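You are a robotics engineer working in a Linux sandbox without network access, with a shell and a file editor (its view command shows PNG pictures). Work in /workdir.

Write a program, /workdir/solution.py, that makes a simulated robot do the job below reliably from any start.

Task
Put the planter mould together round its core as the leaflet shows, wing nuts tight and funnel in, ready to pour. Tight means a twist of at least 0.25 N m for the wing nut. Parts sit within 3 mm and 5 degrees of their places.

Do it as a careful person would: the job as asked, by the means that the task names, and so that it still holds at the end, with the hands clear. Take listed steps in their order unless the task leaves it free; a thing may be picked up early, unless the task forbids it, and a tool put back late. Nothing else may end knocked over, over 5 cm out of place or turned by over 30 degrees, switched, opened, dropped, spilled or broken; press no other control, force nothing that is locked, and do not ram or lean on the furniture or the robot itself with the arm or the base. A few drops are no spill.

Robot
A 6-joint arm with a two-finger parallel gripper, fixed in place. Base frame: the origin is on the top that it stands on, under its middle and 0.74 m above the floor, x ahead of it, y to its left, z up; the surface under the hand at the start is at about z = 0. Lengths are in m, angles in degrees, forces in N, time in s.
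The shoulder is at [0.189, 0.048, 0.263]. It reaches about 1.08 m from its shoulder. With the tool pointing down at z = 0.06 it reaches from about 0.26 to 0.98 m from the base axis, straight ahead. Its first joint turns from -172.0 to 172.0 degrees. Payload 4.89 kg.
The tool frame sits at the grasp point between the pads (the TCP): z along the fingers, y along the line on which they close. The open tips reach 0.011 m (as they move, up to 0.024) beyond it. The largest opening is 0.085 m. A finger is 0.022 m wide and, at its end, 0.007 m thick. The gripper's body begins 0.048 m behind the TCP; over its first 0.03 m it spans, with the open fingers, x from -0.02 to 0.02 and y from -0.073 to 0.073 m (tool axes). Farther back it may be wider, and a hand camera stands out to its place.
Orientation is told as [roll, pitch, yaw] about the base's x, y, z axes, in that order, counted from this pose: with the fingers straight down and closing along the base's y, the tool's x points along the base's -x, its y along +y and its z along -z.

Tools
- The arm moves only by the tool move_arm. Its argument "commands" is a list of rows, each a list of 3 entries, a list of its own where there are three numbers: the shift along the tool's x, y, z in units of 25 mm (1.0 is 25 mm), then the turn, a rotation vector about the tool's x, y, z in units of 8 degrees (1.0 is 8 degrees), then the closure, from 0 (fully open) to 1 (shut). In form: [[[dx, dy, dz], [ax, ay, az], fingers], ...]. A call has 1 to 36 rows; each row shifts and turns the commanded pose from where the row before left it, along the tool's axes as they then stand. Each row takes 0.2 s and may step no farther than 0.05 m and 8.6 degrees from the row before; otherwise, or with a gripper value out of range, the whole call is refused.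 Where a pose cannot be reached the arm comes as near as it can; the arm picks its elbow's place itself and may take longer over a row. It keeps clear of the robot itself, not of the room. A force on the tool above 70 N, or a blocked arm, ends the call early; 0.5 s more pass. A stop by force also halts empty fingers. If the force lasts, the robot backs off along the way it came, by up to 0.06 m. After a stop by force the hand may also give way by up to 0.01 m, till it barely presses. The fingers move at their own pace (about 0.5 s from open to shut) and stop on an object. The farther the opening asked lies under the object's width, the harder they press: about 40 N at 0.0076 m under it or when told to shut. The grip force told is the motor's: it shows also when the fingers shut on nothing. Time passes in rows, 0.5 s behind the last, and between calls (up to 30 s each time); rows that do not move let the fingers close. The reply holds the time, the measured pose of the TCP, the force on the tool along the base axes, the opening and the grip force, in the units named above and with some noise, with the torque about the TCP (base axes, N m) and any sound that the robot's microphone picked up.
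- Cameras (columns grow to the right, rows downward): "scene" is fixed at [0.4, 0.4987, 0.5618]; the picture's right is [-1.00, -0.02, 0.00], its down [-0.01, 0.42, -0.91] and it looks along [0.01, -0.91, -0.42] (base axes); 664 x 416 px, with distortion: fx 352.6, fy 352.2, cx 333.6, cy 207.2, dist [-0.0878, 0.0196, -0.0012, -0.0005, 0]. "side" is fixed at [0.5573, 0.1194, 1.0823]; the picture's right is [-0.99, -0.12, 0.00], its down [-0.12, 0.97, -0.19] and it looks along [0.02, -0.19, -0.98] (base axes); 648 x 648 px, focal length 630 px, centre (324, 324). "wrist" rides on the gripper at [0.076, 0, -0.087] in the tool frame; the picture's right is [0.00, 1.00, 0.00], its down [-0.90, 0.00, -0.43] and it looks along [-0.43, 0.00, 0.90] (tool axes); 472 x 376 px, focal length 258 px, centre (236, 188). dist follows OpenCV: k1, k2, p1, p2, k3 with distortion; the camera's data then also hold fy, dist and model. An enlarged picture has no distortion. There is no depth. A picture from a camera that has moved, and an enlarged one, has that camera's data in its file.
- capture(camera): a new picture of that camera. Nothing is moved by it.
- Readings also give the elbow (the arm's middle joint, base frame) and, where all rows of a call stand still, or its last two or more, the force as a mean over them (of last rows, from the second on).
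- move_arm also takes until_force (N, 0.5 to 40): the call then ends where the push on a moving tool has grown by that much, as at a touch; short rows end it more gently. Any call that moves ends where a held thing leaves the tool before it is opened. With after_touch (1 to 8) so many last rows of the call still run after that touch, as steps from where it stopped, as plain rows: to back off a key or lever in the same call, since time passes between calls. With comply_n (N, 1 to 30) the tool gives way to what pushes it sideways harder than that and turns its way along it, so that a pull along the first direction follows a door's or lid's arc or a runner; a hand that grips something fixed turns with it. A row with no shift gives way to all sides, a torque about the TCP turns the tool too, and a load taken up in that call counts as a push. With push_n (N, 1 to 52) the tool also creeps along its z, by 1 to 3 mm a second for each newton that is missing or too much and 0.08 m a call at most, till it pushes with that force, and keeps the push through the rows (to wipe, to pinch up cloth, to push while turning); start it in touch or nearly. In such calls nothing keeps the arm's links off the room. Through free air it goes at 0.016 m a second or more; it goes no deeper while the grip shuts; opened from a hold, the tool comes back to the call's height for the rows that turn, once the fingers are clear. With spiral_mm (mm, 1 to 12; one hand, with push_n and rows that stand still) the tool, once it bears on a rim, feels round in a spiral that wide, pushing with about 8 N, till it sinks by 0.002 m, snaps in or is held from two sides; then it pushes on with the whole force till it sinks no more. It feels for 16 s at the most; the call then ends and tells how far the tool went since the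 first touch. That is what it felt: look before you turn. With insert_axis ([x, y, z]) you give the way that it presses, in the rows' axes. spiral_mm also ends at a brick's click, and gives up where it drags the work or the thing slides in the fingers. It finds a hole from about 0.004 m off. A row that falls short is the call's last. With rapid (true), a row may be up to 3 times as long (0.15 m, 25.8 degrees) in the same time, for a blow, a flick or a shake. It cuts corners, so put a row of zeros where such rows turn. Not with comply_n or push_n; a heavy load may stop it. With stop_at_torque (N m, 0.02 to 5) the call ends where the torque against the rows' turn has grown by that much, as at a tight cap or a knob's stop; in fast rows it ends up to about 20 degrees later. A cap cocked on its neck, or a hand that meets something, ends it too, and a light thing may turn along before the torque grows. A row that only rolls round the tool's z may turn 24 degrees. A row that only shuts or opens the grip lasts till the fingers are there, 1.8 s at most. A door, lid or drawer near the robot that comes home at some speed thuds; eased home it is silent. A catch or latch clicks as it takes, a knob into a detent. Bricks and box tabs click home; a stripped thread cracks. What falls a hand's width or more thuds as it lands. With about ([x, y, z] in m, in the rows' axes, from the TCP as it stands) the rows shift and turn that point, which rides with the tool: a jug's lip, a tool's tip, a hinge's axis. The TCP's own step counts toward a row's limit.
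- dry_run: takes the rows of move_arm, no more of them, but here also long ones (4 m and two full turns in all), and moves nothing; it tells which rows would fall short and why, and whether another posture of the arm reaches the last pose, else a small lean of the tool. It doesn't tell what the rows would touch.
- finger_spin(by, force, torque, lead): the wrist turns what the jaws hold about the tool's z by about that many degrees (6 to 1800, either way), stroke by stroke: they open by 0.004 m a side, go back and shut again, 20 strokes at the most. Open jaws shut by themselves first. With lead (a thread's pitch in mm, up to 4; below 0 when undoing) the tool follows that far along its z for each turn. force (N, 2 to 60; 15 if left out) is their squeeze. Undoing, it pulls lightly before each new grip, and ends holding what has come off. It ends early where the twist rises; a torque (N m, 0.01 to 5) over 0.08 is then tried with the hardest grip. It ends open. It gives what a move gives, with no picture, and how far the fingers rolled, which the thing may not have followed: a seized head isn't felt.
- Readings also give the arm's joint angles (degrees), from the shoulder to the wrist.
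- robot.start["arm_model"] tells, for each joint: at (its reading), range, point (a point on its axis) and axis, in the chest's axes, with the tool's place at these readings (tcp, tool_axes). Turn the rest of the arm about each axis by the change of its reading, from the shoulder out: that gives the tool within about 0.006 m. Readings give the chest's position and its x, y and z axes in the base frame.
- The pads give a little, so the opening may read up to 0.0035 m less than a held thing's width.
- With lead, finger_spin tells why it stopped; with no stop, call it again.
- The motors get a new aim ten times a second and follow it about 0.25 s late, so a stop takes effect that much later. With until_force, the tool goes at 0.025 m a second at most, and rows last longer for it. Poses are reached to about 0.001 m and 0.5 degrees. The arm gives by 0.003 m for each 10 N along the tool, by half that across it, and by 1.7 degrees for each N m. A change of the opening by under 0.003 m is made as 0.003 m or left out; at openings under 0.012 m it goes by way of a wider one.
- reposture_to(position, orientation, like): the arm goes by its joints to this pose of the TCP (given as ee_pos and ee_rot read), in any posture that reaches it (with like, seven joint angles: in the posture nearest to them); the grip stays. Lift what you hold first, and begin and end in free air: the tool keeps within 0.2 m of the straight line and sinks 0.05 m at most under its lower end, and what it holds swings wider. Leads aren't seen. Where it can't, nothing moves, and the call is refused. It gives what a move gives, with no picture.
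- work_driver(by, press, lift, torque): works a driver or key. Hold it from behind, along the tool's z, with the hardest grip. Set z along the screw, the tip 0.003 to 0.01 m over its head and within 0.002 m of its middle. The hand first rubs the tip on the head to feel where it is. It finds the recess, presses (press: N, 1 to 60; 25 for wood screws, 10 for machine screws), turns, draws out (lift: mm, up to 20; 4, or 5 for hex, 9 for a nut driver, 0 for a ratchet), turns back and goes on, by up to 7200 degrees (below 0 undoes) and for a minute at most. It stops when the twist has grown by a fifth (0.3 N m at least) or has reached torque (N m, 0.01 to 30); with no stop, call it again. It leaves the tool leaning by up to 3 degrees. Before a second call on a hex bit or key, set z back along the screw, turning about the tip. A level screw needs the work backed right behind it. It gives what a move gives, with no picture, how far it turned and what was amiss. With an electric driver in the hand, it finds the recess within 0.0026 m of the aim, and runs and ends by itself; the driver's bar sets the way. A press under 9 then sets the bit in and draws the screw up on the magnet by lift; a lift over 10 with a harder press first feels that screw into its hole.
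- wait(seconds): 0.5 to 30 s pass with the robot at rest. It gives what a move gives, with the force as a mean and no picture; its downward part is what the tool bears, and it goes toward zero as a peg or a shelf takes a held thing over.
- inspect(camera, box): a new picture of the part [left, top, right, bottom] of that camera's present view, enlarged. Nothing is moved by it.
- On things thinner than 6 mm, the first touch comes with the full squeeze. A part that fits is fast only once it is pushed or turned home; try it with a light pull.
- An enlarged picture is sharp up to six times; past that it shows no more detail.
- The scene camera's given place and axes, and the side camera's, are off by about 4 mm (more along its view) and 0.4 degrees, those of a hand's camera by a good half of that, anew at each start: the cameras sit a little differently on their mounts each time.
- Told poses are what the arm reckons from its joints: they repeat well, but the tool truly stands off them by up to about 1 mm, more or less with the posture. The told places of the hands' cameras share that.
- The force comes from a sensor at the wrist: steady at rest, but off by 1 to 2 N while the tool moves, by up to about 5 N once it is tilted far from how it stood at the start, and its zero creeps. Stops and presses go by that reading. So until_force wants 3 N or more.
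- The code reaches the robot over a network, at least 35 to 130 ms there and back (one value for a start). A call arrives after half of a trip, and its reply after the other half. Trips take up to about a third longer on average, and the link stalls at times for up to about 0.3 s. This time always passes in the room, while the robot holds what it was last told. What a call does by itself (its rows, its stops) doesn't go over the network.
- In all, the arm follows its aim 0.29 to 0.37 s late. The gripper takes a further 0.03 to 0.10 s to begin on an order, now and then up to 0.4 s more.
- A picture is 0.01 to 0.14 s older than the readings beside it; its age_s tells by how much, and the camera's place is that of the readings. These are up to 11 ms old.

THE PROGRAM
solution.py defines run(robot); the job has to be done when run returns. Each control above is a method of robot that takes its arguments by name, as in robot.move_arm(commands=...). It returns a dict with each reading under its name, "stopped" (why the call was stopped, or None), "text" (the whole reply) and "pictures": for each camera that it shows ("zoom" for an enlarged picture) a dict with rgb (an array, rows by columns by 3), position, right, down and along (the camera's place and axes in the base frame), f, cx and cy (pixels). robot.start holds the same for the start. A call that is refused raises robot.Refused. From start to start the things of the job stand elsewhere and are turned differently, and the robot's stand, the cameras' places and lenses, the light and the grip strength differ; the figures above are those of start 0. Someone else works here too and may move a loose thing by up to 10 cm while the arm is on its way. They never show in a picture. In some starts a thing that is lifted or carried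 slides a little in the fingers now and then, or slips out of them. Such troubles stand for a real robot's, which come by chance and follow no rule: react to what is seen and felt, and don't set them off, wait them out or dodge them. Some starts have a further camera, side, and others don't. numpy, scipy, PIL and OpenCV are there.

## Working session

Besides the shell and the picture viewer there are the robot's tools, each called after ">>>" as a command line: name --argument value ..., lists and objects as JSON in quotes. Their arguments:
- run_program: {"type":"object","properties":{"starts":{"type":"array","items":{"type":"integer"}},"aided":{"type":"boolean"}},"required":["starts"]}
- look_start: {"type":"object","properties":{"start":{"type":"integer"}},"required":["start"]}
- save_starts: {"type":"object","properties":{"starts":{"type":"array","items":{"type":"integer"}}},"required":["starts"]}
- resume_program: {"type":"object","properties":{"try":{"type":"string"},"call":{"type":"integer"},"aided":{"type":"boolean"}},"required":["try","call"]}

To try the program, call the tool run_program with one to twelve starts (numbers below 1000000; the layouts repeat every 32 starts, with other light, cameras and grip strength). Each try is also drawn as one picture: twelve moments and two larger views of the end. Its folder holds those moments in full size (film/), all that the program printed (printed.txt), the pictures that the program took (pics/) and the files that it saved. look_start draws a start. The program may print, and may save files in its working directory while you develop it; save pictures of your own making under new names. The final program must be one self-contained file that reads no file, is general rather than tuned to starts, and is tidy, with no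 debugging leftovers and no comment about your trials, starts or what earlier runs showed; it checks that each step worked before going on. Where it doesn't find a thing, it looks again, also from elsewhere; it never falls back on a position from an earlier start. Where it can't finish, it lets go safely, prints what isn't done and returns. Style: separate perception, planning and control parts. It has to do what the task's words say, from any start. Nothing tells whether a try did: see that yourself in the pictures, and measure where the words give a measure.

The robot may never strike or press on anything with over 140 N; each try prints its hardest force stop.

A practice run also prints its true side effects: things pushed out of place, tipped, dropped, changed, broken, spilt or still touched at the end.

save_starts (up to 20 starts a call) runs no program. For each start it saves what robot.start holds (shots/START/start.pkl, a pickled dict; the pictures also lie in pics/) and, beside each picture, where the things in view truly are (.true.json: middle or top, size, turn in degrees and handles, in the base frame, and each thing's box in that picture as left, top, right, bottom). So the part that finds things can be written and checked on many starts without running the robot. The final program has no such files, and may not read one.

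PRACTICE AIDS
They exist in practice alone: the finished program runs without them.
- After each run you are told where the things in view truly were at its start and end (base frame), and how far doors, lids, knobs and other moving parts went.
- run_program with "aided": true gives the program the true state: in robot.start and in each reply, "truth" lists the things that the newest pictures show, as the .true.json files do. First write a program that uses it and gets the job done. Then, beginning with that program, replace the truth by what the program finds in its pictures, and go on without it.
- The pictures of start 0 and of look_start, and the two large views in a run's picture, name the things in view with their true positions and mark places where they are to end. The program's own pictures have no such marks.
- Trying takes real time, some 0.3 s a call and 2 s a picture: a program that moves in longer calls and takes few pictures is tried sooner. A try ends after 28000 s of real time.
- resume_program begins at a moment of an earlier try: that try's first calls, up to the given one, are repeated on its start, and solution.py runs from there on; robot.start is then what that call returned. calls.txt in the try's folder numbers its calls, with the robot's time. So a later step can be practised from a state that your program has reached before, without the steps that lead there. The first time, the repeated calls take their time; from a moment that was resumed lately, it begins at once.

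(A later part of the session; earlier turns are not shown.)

>>> run_program --starts '[1240,1241,1242,1243,1244,1245,1246,1247,1248,1249,1250,1251]'

```text
start 1240: the program ran to its end; ended at 944 s after 575 calls; force stops 1, the hardest at 70 N; side effects: none; picture: runs/067_start1240/film.png
truly, at the start (base frame, m): clamping plate middle [0.478, -0.095, 0.066], turned -100.0 degrees; foot piece middle [0.731, -0.1, 0.017], turned 0.0 degrees; core middle [0.664, -0.243, 0.03], turned 21.0 degrees; side piece middle [0.199, -0.346, 0.033], turned 152.0 degrees; side piece middle [0.279, -0.073, 0.033], turned 105.0 degrees; side piece middle [0.28, -0.354, 0.033], turned 0.0 degrees; side piece middle [0.404, -0.268, 0.033], turned 166.0 degrees; collar middle [0.684, -0.352, 0.017], turned -109.0 degrees; clamp bar middle [0.499, -0.339, 0.007], turned -179.0 degrees; sprue funnel middle [0.945, -0.249, 0.024], turned 10.0 degrees; wing nut middle [0.223, -0.245, 0.008], turned -112.0 degrees; wing nut middle [0.309, -0.196, 0.008], turned -83.0 degrees
truly, at the end (base frame, m): clamping plate middle [0.477, -0.095, 0.066], turned -100.0 degrees; foot piece middle [0.478, -0.095, 0.034], turned -10.0 degrees; core middle [0.478, -0.095, 0.069], turned 38.0 degrees; side piece middle [0.505, -0.077, 0.058], turned -10.0 degrees; side piece middle [0.452, -0.114, 0.058], turned 170.0 degrees; side piece middle [0.498, -0.122, 0.058], turned -100.0 degrees; side piece middle [0.46, -0.068, 0.058], turned 80.0 degrees; collar middle [0.479, -0.096, 0.09], turned -120.0 degrees; clamp bar middle [0.478, -0.095, 0.115], turned -100.0 degrees; sprue funnel middle [0.478, -0.095, 0.132], turned 15.0 degrees; wing nut middle [0.491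, -0.016, 0.133], turned -89.0 degrees; wing nut middle [0.464, -0.174, 0.133], turned 107.0 degrees
Trying again: stopped on the way: stopped in row 10: the held thing left the tool; the commanded pose is now the measured one.
A wing nut is down and tight at 0.66 N m.
A wing nut is down and tight at 0.67 N m.
The mould is assembled, the wing nuts are tight and the funnel is in.

start 1241: the program ran to its end; ended at 956 s after 575 calls; force stops 0; side effects: none; picture: runs/067_start1241/film.png
truly, at the start (base frame, m): clamping plate middle [0.193, -0.545, 0.066], turned -92.0 degrees; foot piece middle [0.168, -0.316, 0.017], turned -89.0 degrees; core middle [0.216, -0.217, 0.03], turned -54.0 degrees; side piece middle [0.034, -0.597, 0.033], turned 101.0 degrees; side piece middle [0.385, -0.855, 0.033], turned 32.0 degrees; side piece middle [0.226, -0.806, 0.033], turned -156.0 degrees; side piece middle [0.33, -0.67, 0.033], turned 53.0 degrees; collar middle [0.332, -0.337, 0.017], turned -72.0 degrees; clamp bar middle [0.356, -0.517, 0.007], turned -73.0 degrees; sprue funnel middle [0.436, -0.184, 0.017], turned 50.0 degrees; wing nut middle [0.113, -0.771, 0.008], turned 109.0 degrees; wing nut middle [0.301, -0.858, 0.008], turned -151.0 degrees
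truly, at the end (base frame, m): clamping plate middle [0.192, -0.545, 0.066], turned -92.0 degrees; foot piece middle [0.193, -0.545, 0.034], turned -92.0 degrees; core middle [0.192, -0.545, 0.069], turned -101.0 degrees; side piece middle [0.17, -0.521, 0.058], turned 88.0 degrees; side piece middle [0.217, -0.523, 0.058], turned -2.0 degrees; side piece middle [0.215, -0.569, 0.058], turned -92.0 degrees; side piece middle [0.169, -0.567, 0.058], turned 178.0 degrees; collar middle [0.193, -0.545, 0.09], turned -88.0 degrees; clamp bar middle [0.193, -0.545, 0.115], turned -92.0 degrees; sprue funnel middle [0.193, -0.546, 0.132], turned -170.0 degrees; wing nut middle [0.19, -0.625, 0.133], turned 101.0 degrees; wing nut middle [0.195, -0.465, 0.133], turned -127.0 degrees; leaflet middle [0.519, -0.552, 0.133], turned -90.0 degrees
Trying again: the side piece slipped out of the fingers.
A wing nut is down and tight at 0.50 N m.
Trying again: stopped on the way: stopped in row 6: the held thing left the tool; the commanded pose is now the measured one.
A wing nut is down and tight at 0.57 N m.
Trying again: the funnel slipped out of the fingers.
The mould is assembled, the wing nuts are tight and the funnel is in.

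start 1242: the program ran to its end; ended at 901 s after 560 calls; force stops 0; side effects: none; picture: runs/067_start1242/film.png
truly, at the start (base frame, m): clamping plate middle [0.178, -0.528, 0.066], turned 15.0 degrees; foot piece middle [0.061, -0.321, 0.017], turned -112.0 degrees; core middle [0.204, -0.2, 0.03], turned -26.0 degrees; side piece middle [0.245, -0.777, 0.033], turned -74.0 degrees; side piece middle [0.409, -0.8, 0.033], turned 104.0 degrees; side piece middle [-0.002, -0.8, 0.033], turned -82.0 degrees; side piece middle [0.161, -0.716, 0.033], turned -160.0 degrees; collar middle [0.223, -0.325, 0.017], turned -113.0 degrees; clamp bar middle [0.365, -0.524, 0.007], turned -100.0 degrees; sprue funnel middle [0.436, -0.25, 0.024], turned 13.0 degrees; wing nut middle [0.383, -0.881, 0.008], turned 96.0 degrees; wing nut middle [0.156, -0.929, 0.008], turned -21.0 degrees; leaflet middle [0.525, -0.536, 0.133], turned -89.0 degrees; funnel rest middle [0.31, -0.215, 0.012], turned -90.0 degrees
truly, at the end (base frame, m): clamping plate middle [0.178, -0.528, 0.066], turned 15.0 degrees; foot piece middle [0.177, -0.528, 0.034], turned -75.0 degrees; core middle [0.178, -0.528, 0.069], turned 35.0 degrees; side piece middle [0.205, -0.544, 0.058], turned -76.0 degrees; side piece middle [0.149, -0.511, 0.058], turned 105.0 degrees; side piece middle [0.194, -0.499, 0.058], turned 15.0 degrees; side piece middle [0.16, -0.556, 0.058], turned -165.0 degrees; collar middle [0.178, -0.528, 0.09], turned -144.0 degrees; clamp bar middle [0.178, -0.528, 0.115], turned -166.0 degrees; sprue funnel middle [0.177, -0.528, 0.132], turned -62.0 degrees; wing nut middle [0.1, -0.548, 0.133], turned 118.0 degrees; wing nut middle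 [0.255, -0.507, 0.133], turned -89.0 degrees; funnel rest middle [0.31, -0.215, 0.012], turned -90.0 degrees; leaflet middle [0.525, -0.536, 0.133], turned -89.0 degrees
A wing nut is down and tight at 0.59 N m.
Trying again: stopped on the way: stopped in row 2: the held thing left the tool; the commanded pose is now the measured one.
A wing nut is down and tight at 0.52 N m.
The mould is assembled, the wing nuts are tight and the funnel is in.

start 1243: the program ran to its end; ended at 816 s after 502 calls; force stops 0; side effects: none; picture: runs/067_start1243/film.png
truly, at the start (base frame, m): clamping plate middle [0.508, -0.08, 0.066], turned 112.0 degrees; foot piece middle [0.701, -0.235, 0.017], turned 177.0 degrees; core middle [0.92, -0.288, 0.03], turned -4.0 degrees; side piece middle [0.216, -0.471, 0.033], turned 54.0 degrees; side piece middle [0.32, -0.28, 0.033], turned 138.0 degrees; side piece middle [0.211, -0.25, 0.033], turned 94.0 degrees; side piece middle [0.296, -0.377, 0.033], turned -138.0 degrees; collar middle [0.663, -0.354, 0.017], turned 87.0 degrees; clamp bar middle [0.475, -0.334, 0.007], turned -177.0 degrees; sprue funnel middle [0.74, -0.118, 0.024], turned 144.0 degrees; wing nut middle [0.121, -0.392, 0.008], turned -103.0 degrees; wing nut middle [0.187, -0.35, 0.008], turned -9.0 degrees; plaster planter middle [0.08, -0.6, 0.026], turned 180.0 degrees; plaster planter middle [-0.01, -0.6, 0.026], turned -165.0 degrees; leaflet middle [0.52, -0.559, 0.133], turned -173.0 degrees
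truly, at the end (base frame, m): clamping plate middle [0.508, -0.08, 0.066], turned 112.0 degrees; foot piece middle [0.509, -0.08, 0.034], turned -158.0 degrees; core middle [0.509, -0.081, 0.069], turned -14.0 degrees; side piece middle [0.521, -0.05, 0.058], turned 22.0 degrees; side piece middle [0.479, -0.067, 0.058], turned 112.0 degrees; side piece middle [0.496, -0.11, 0.058], turned -158.0 degrees; side piece middle [0.539, -0.094, 0.058], turned -69.0 degrees; collar middle [0.508, -0.08, 0.09], turned 93.0 degrees; clamp bar middle [0.508, -0.081, 0.115], turned -68.0 degrees; sprue funnel middle [0.508, -0.08, 0.132], turned 121.0 degrees; wing nut middle [0.478, -0.006, 0.133], turned -58.0 degrees; wing nut middle [0.538, -0.155, 0.133], turned 126.0 degrees
A wing nut is down and tight at 0.54 N m.
A wing nut is down and tight at 0.56 N m.
The mould is assembled, the wing nuts are tight and the funnel is in.

start 1244: the program ran to its end; ended at 825 s after 499 calls; force stops 0; side effects: none; picture: runs/067_start1244/film.png
truly, at the start (base frame, m): clamping plate middle [0.526, 0.149, 0.066], turned 94.0 degrees; foot piece middle [0.354, 0.181, 0.017], turned 20.0 degrees; core middle [0.159, 0.183, 0.03], turned -70.0 degrees; side piece middle [0.905, 0.332, 0.033], turned 54.0 degrees; side piece middle [0.697, 0.136, 0.033], turned 82.0 degrees; side piece middle [0.941, 0.173, 0.033], turned -175.0 degrees; side piece middle [0.799, 0.178, 0.033], turned 36.0 degrees; collar middle [0.356, 0.363, 0.017], turned 170.0 degrees; clamp bar middle [0.558, 0.374, 0.007], turned 10.0 degrees; sprue funnel middle [0.122, 0.399, 0.024], turned 82.0 degrees; wing nut middle [0.791, 0.274, 0.008], turned -173.0 degrees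; wing nut middle [0.769, 0.1, 0.008], turned -1.0 degrees
truly, at the end (base frame, m): clamping plate middle [0.526, 0.149, 0.066], turned 94.0 degrees; foot piece middle [0.526, 0.149, 0.034], turned 4.0 degrees; core middle [0.526, 0.149, 0.069], turned -68.0 degrees; side piece middle [0.547, 0.174, 0.058], turned 4.0 degrees; side piece middle [0.502, 0.171, 0.058], turned 94.0 degrees; side piece middle [0.551, 0.126, 0.058], turned -86.0 degrees; side piece middle [0.505, 0.123, 0.058], turned -176.0 degrees; collar middle [0.526, 0.149, 0.09], turned 159.0 degrees; clamp bar middle [0.526, 0.149, 0.115], turned -86.0 degrees; sprue funnel middle [0.527, 0.149, 0.132], turned 11.0 degrees; wing nut middle [0.52, 0.228, 0.133], turned -107.0 degrees; wing nut middle [0.532, 0.069, 0.133], turned -151.0 degrees
A wing nut is down and tight at 0.53 N m.
A wing nut is down and tight at 0.61 N m.
The mould is assembled, the wing nuts are tight and the funnel is in.

start 1245: the program ran to its end; ended at 827 s after 496 calls; force stops 0; side effects: none; picture: runs/067_start1245/film.png
truly, at the start (base frame, m): clamping plate middle [0.554, -0.052, 0.066], turned -166.0 degrees; foot piece middle [0.809, -0.156, 0.017], turned -165.0 degrees; core middle [0.911, -0.167, 0.03], turned 94.0 degrees; side piece middle [0.249, -0.235, 0.033], turned -147.0 degrees; side piece middle [0.359, -0.068, 0.033], turned -21.0 degrees; side piece middle [0.445, -0.213, 0.033], turned 107.0 degrees; side piece middle [0.24, -0.427, 0.033], turned 46.0 degrees; collar middle [0.742, -0.335, 0.017], turned 176.0 degrees; clamp bar middle [0.487, -0.318, 0.007], turned -179.0 degrees; sprue funnel middle [1.014, -0.237, 0.024], turned 161.0 degrees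; wing nut middle [0.275, -0.332, 0.008], turned -140.0 degrees; wing nut middle [0.37, -0.371, 0.008], turned -4.0 degrees
truly, at the end (base frame, m): clamping plate middle [0.554, -0.052, 0.066], turned -166.0 degrees; foot piece middle [0.554, -0.053, 0.034], turned -166.0 degrees; core middle [0.554, -0.053, 0.069], turned 46.0 degrees; side piece middle [0.537, -0.081, 0.058], turned -167.0 degrees; side piece middle [0.526, -0.036, 0.058], turned 104.0 degrees; side piece middle [0.571, -0.025, 0.058], turned 14.0 degrees; side piece middle [0.582, -0.07, 0.058], turned -77.0 degrees; collar middle [0.555, -0.053, 0.09], turned 99.0 degrees; clamp bar middle [0.555, -0.053, 0.115], turned -166.0 degrees; sprue funnel middle [0.554, -0.052, 0.132], turned 160.0 degrees; wing nut middle [0.632, -0.033, 0.133], turned -168.0 degrees; wing nut middle [0.476, -0.071, 0.133], turned 176.0 degrees
A wing nut is down and tight at 0.57 N m.
A wing nut is down and tight at 0.61 N m.
The mould is assembled, the wing nuts are tight and the funnel is in.

start 1246: the program ran to its end; ended at 1187 s after 717 calls; force stops 0; side effects: none; picture: runs/067_start1246/film.png
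truly, at the start (base frame, m): clamping plate middle [0.182, -0.535, 0.066], turned 11.0 degrees; foot piece middle [0.241, -0.26, 0.017], turned -98.0 degrees; core middle [0.429, -0.174, 0.03], turned 94.0 degrees; side piece middle [0.085, -0.764, 0.033], turned 119.0 degrees; side piece middle [0.398, -0.871, 0.033], turned 31.0 degrees; side piece middle [0.271, -0.849, 0.033], turned 2.0 degrees; side piece middle [0.315, -0.747, 0.033], turned -46.0 degrees; collar middle [0.367, -0.28, 0.017], turned -83.0 degrees; clamp bar middle [0.383, -0.57, 0.007], turned -94.0 degrees; sprue funnel middle [0.106, -0.36, 0.024], turned -87.0 degrees; wing nut middle [0.514, -0.709, 0.008], turned 41.0 degrees; wing nut middle [0.223, -0.732, 0.008], turned 39.0 degrees
truly, at the end (base frame, m): clamping plate middle [0.182, -0.534, 0.066], turned 11.0 degrees; foot piece middle [0.183, -0.534, 0.034], turned -79.0 degrees; core middle [0.182, -0.534, 0.069], turned 74.0 degrees; side piece middle [0.202, -0.507, 0.058], turned 11.0 degrees; side piece middle [0.21, -0.552, 0.058], turned -79.0 degrees; side piece middle [0.165, -0.562, 0.058], turned -169.0 degrees; side piece middle [0.156, -0.516, 0.058], turned 101.0 degrees; collar middle [0.184, -0.535, 0.09], turned -73.0 degrees; clamp bar middle [0.183, -0.535, 0.115], turned -169.0 degrees; sprue funnel middle [0.183, -0.535, 0.132], turned -47.0 degrees; wing nut middle [0.261, -0.52, 0.133], turned 159.0 degrees; wing nut middle [0.104, -0.549, 0.133], turned 130.0 degrees; leaflet middle [0.543, -0.451, 0.133], turned -90.0 degrees; funnel rest middle [0.36, -0.165, 0.012], turned -90.0 degrees
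Trying again: stopped on the way: stopped in row 2: the held thing left the tool; the commanded pose is now the measured one.
Trying again: the side piece slipped out of the fingers.
A wing nut is down and tight at 0.59 N m.
A wing nut is down and tight at 0.58 N m.
The mould is assembled, the wing nuts are tight and the funnel is in.

start 1247: the program ran to its end; ended at 840 s after 512 calls; force stops 0; side effects: none; picture: runs/067_start1247/film.png
truly, at the start (base frame, m): clamping plate middle [0.54, -0.085, 0.066], turned 77.0 degrees; foot piece middle [0.757, -0.164, 0.017], turned 174.0 degrees; core middle [0.95, -0.279, 0.03], turned -6.0 degrees; side piece middle [0.314, -0.432, 0.033], turned 133.0 degrees; side piece middle [0.238, -0.395, 0.033], turned 96.0 degrees; side piece middle [0.336, -0.301, 0.033], turned -5.0 degrees; side piece middle [0.324, -0.212, 0.033], turned -10.0 degrees; collar middle [0.769, -0.333, 0.017], turned -179.0 degrees; clamp bar middle [0.604, -0.284, 0.007], turned 162.0 degrees; sprue funnel middle [0.943, -0.127, 0.024], turned 41.0 degrees; wing nut middle [0.4, -0.35, 0.008], turned -53.0 degrees; wing nut middle [0.243, -0.144, 0.008], turned 23.0 degrees
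truly, at the end (base frame, m): clamping plate middle [0.539, -0.085, 0.066], turned 77.0 degrees; foot piece middle [0.539, -0.085, 0.034], turned 167.0 degrees; core middle [0.539, -0.085, 0.069], turned 24.0 degrees; side piece middle [0.556, -0.113, 0.058], turned -103.0 degrees; side piece middle [0.566, -0.068, 0.058], turned -13.0 degrees; side piece middle [0.511, -0.102, 0.058], turned 167.0 degrees; side piece middle [0.521, -0.057, 0.058], turned 77.0 degrees; collar middle [0.539, -0.084, 0.09], turned 168.0 degrees; clamp bar middle [0.54, -0.085, 0.115], turned -103.0 degrees; sprue funnel middle [0.54, -0.085, 0.132], turned 28.0 degrees; wing nut middle [0.521, -0.163, 0.133], turned 121.0 degrees; wing nut middle [0.557, -0.007, 0.133], turned -49.0 degrees
A wing nut is down and tight at 0.56 N m.
A wing nut is down and tight at 0.70 N m.
The mould is assembled, the wing nuts are tight and the funnel is in.

start 1248: the program ran to its end; ended at 875 s after 550 calls; force stops 0; side effects: none; picture: runs/067_start1248/film.png
truly, at the start (base frame, m): clamping plate middle [0.614, -0.204, 0.066], turned 82.0 degrees; foot piece middle [0.791, -0.193, 0.017], turned -179.0 degrees; core middle [0.866, -0.092, 0.03], turned -7.0 degrees; side piece middle [0.342, -0.252, 0.033], turned 16.0 degrees; side piece middle [0.211, -0.025, 0.033], turned 162.0 degrees; side piece middle [0.448, -0.378, 0.033], turned 126.0 degrees; side piece middle [0.426, 0.017, 0.033], turned 2.0 degrees; collar middle [0.789, -0.344, 0.017], turned -177.0 degrees; clamp bar middle [0.218, -0.342, 0.007], turned 57.0 degrees; sprue funnel middle [0.911, -0.227, 0.024], turned 151.0 degrees; wing nut middle [0.484, -0.116, 0.008], turned -96.0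 degrees; wing nut middle [0.429, -0.289, 0.008], turned -22.0 degrees; plaster planter middle [0.13, -0.55, 0.026], turned 180.0 degrees; leaflet middle [0.554, -0.532, 0.133], turned -178.0 degrees; plaster planter middle [0.04, -0.55, 0.026], turned -165.0 degrees
truly, at the end (base frame, m): clamping plate middle [0.614, -0.204, 0.066], turned 82.0 degrees; foot piece middle [0.614, -0.205, 0.034], turned 173.0 degrees; core middle [0.613, -0.205, 0.069], turned -48.0 degrees; side piece middle [0.634, -0.23, 0.058], turned -97.0 degrees; side piece middle [0.639, -0.185, 0.058], turned -7.0 degrees; side piece middle [0.594, -0.178, 0.058], turned 83.0 degrees; side piece middle [0.588, -0.225, 0.058], turned 172.0 degrees; collar middle [0.614, -0.205, 0.09], turned 174.0 degrees; clamp bar middle [0.614, -0.205, 0.115], turned 82.0 degrees; sprue funnel middle [0.613, -0.205, 0.132], turned 98.0 degrees; wing nut middle [0.603, -0.283, 0.133], turned 112.0 degrees; wing nut middle [0.624, -0.125, 0.133], turned 20.0 degrees
Trying again: the side piece is not where it was seen.
Trying again: stopped on the way: stopped in row 4: the held thing left the tool; the commanded pose is now the measured one.
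A wing nut is down and tight at 0.52 N m.
A wing nut is down and tight at 0.56 N m.
The mould is assembled, the wing nuts are tight and the funnel is in.

start 1249: the program ran to its end; ended at 843 s after 541 calls; force stops 0; side effects: none; picture: runs/067_start1249/film.png
truly, at the start (base frame, m): clamping plate middle [0.476, -0.236, 0.066], turned -120.0 degrees; foot piece middle [0.309, -0.039, 0.017], turned -30.0 degrees; core middle [0.328, 0.212, 0.03], turned -27.0 degrees; side piece middle [0.524, -0.454, 0.033], turned 57.0 degrees; side piece middle [0.873, -0.441, 0.033], turned -158.0 degrees; side piece middle [0.619, -0.402, 0.033], turned 165.0 degrees; side piece middle [0.847, -0.224, 0.033], turned -11.0 degrees; collar middle [0.478, 0.052, 0.017], turned -65.0 degrees; clamp bar middle [0.72, -0.237, 0.007], turned 141.0 degrees; sprue funnel middle [0.437, 0.247, 0.024], turned 99.0 degrees; wing nut middle [0.711, -0.342, 0.008], turned 169.0 degrees; wing nut middle [0.748, -0.459, 0.008], turned 102.0 degrees
truly, at the end (base frame, m): clamping plate middle [0.474, -0.235, 0.066], turned -120.0 degrees; foot piece middle [0.475, -0.236, 0.034], turned -120.0 degrees; core middle [0.475, -0.236, 0.069], turned -88.0 degrees; side piece middle [0.443, -0.243, 0.058], turned 150.0 degrees; side piece middle [0.507, -0.228, 0.058], turned -31.0 degrees; side piece middle [0.467, -0.204, 0.058], turned 60.0 degrees; side piece middle [0.483, -0.268, 0.058], turned -121.0 degrees; collar middle [0.476, -0.235, 0.09], turned -96.0 degrees; clamp bar middle [0.475, -0.235, 0.115], turned 60.0 degrees; sprue funnel middle [0.475, -0.235, 0.132], turned 24.0 degrees; wing nut middle [0.434, -0.305, 0.133], turned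 162.0 degrees; wing nut middle [0.515, -0.166, 0.133], turned -109.0 degrees
Trying again: the wing nut slipped out of the fingers.
A wing nut is down and tight at 0.57 N m.
A wing nut is down and tight at 0.55 N m.
The mould is assembled, the wing nuts are tight and the funnel is in.

start 1250: the program ran to its end; ended at 881 s after 554 calls; force stops 0; side effects: none; picture: runs/067_start1250/film.png
truly, at the start (base frame, m): clamping plate middle [0.131, -0.567, 0.066], turned -169.0 degrees; foot piece middle [0.214, -0.33, 0.017], turned 105.0 degrees; core middle [0.442, -0.267, 0.03], turned -112.0 degrees; side piece middle [0.462, -0.834, 0.033], turned 164.0 degrees; side piece middle [0.393, -0.763, 0.033], turned -4.0 degrees; side piece middle [0.249, -0.715, 0.033], turned -122.0 degrees; side piece middle [0.038, -0.748, 0.033], turned 155.0 degrees; collar middle [0.343, -0.318, 0.017], turned -84.0 degrees; clamp bar middle [0.392, -0.602, 0.007], turned -96.0 degrees; sprue funnel middle [0.462, -0.12, 0.024], turned -66.0 degrees; wing nut middle [0.395, -0.444, 0.008], turned -116.0 degrees; wing nut middle [0.326, -0.485, 0.008], turned 144.0 degrees
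truly, at the end (base frame, m): clamping plate middle [0.131, -0.567, 0.066], turned -170.0 degrees; foot piece middle [0.131, -0.567, 0.034], turned 101.0 degrees; core middle [0.13, -0.567, 0.069], turned -160.0 degrees; side piece middle [0.158, -0.585, 0.058], turned -80.0 degrees; side piece middle [0.113, -0.594, 0.058], turned -170.0 degrees; side piece middle [0.149, -0.54, 0.058], turned 11.0 degrees; side piece middle [0.104, -0.548, 0.058], turned 100.0 degrees; collar middle [0.131, -0.567, 0.09], turned -73.0 degrees; clamp bar middle [0.131, -0.568, 0.115], turned -170.0 degrees; sprue funnel middle [0.131, -0.567, 0.132], turned -122.0 degrees; wing nut middle [0.21, -0.553, 0.133], turned 129.0 degrees; wing nut middle [0.052, -0.582, 0.133], turned 118.0 degrees; funnel rest middle [0.36, -0.215, 0.012], turned -90.0 degrees
A wing nut is down and tight at 0.54 N m.
A wing nut is down and tight at 0.60 N m.
Trying again: stopped on the way: stopped in row 6: the held thing left the tool; the commanded pose is now the measured one.
The mould is assembled, the wing nuts are tight and the funnel is in.

start 1251: the program ran to its end; ended at 871 s after 522 calls; force stops 0; side effects: none; picture: runs/067_start1251/film.png
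truly, at the start (base frame, m): clamping plate middle [0.452, -0.27, 0.066], turned 56.0 degrees; foot piece middle [0.324, -0.145, 0.017], turned -53.0 degrees; core middle [0.315, 0.143, 0.03], turned 139.0 degrees; side piece middle [0.753, -0.328, 0.033], turned -15.0 degrees; side piece middle [0.629, -0.537, 0.033], turned 81.0 degrees; side piece middle [0.67, -0.385, 0.033], turned 36.0 degrees; side piece middle [0.922, -0.341, 0.033], turned 163.0 degrees; collar middle [0.408, -0.042, 0.017], turned -118.0 degrees; clamp bar middle [0.612, -0.16, 0.007], turned -28.0 degrees; sprue funnel middle [0.465, 0.128, 0.024], turned 174.0 degrees; wing nut middle [0.649, -0.62, 0.008], turned 85.0 degrees; wing nut middle [0.845, -0.439, 0.008], turned 87.0 degrees
truly, at the end (base frame, m): clamping plate middle [0.451, -0.269, 0.066], turned 56.0 degrees; foot piece middle [0.451, -0.269, 0.034], turned -34.0 degrees; core middle [0.451, -0.269, 0.069], turned 74.0 degrees; side piece middle [0.419, -0.275, 0.058], turned 145.0 degrees; side piece middle [0.456, -0.301, 0.058], turned -125.0 degrees; side piece middle [0.446, -0.237, 0.058], turned 56.0 degrees; side piece middle [0.483, -0.263, 0.058], turned -35.0 degrees; collar middle [0.451, -0.269, 0.09], turned -152.0 degrees; clamp bar middle [0.45, -0.269, 0.115], turned -124.0 degrees; sprue funnel middle [0.451, -0.27, 0.132], turned 125.0 degrees; wing nut middle [0.405, -0.335, 0.133], turned 99.0 degrees; wing nut middle [0.496, -0.203, 0.133], turned -112.0 degrees; funnel rest middle [0.371, 0.067, 0.012], turned -45.0 degrees
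A wing nut is down and tight at 0.56 N m.
A wing nut is down and tight at 0.66 N m.
The mould is assembled, the wing nuts are tight and the funnel is in.
```

```bash
cd /workdir && md5sum solution.py snap/solution_067.py; ls runs/067_start1240 | head; grep -v "s move_arm$\|s capture$\|s inspect$" runs/067_start1240/calls.txt | head; cat runs/067_start1240/printed.txt
```

```text
9df29d62f77862eb41bebed929d2b42a  solution.py
9df29d62f77862eb41bebed929d2b42a  snap/solution_067.py
calls.txt
film
film.png
pics
printed.txt
solution.py
Trying again: stopped on the way: stopped in row 10: the held thing left the tool; the commanded pose is now the measured one.
A wing nut is down and tight at 0.66 N m.
A wing nut is down and tight at 0.67 N m.
The mould is assembled, the wing nuts are tight and the funnel is in.
```

View /workdir/runs/067_start1240/film.png

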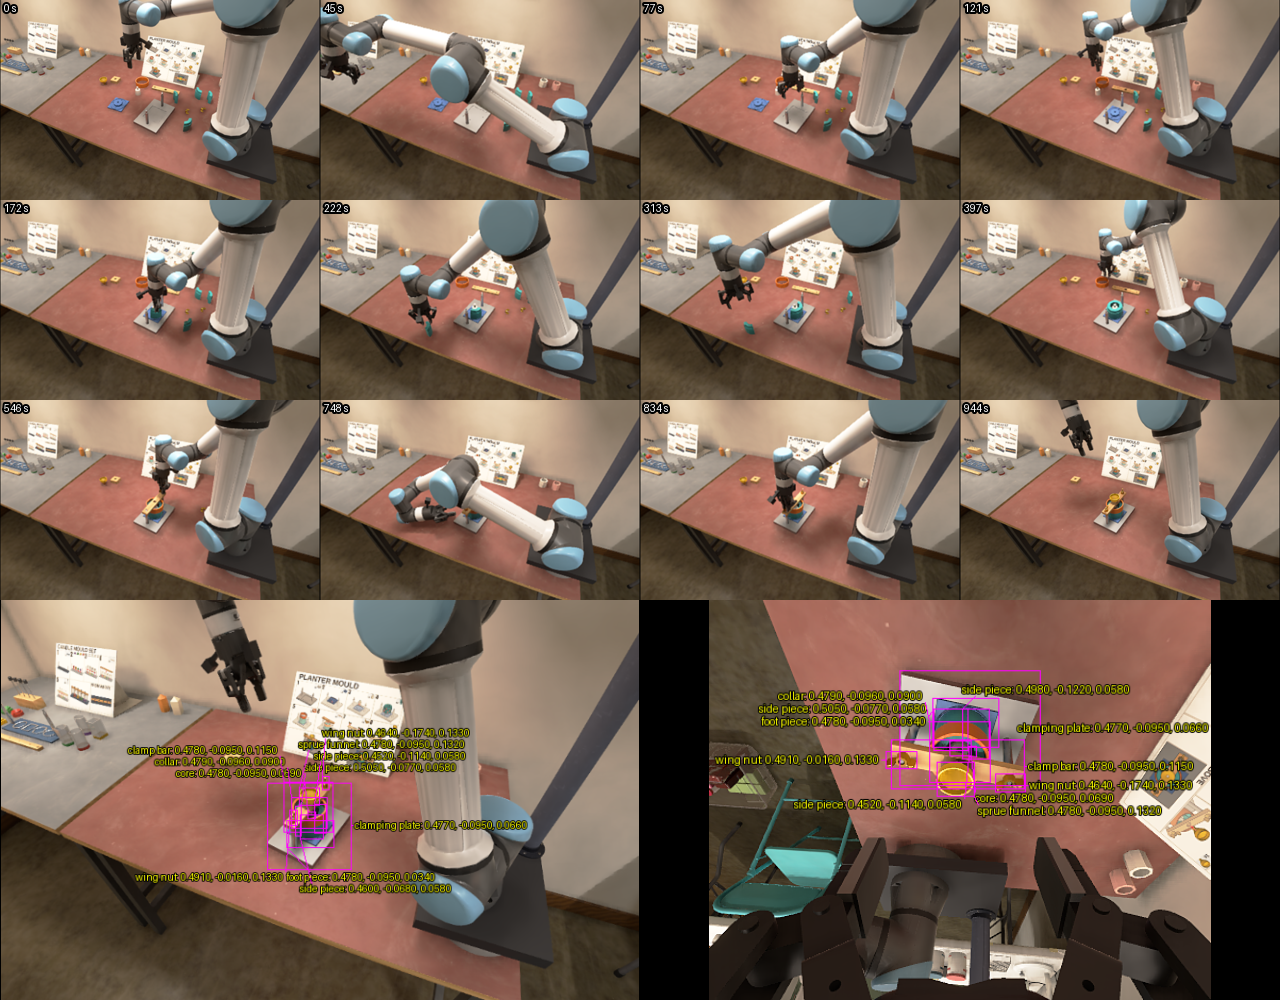

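```bash
cd /workdir && md5sum solution.py snap/solution_067.py && wc -l solution.py && ls -d */ | head -50 && grep -n "open(\|pickle\|truth\|imwrite\|np.save\|np.load" solution.py | head
```

```text
9df29d62f77862eb41bebed929d2b42a  solution.py
9df29d62f77862eb41bebed929d2b42a  snap/solution_067.py
2545 solution.py
dev/
geo/
pics/
runs/
shots/
snap/
src/
start0/
```

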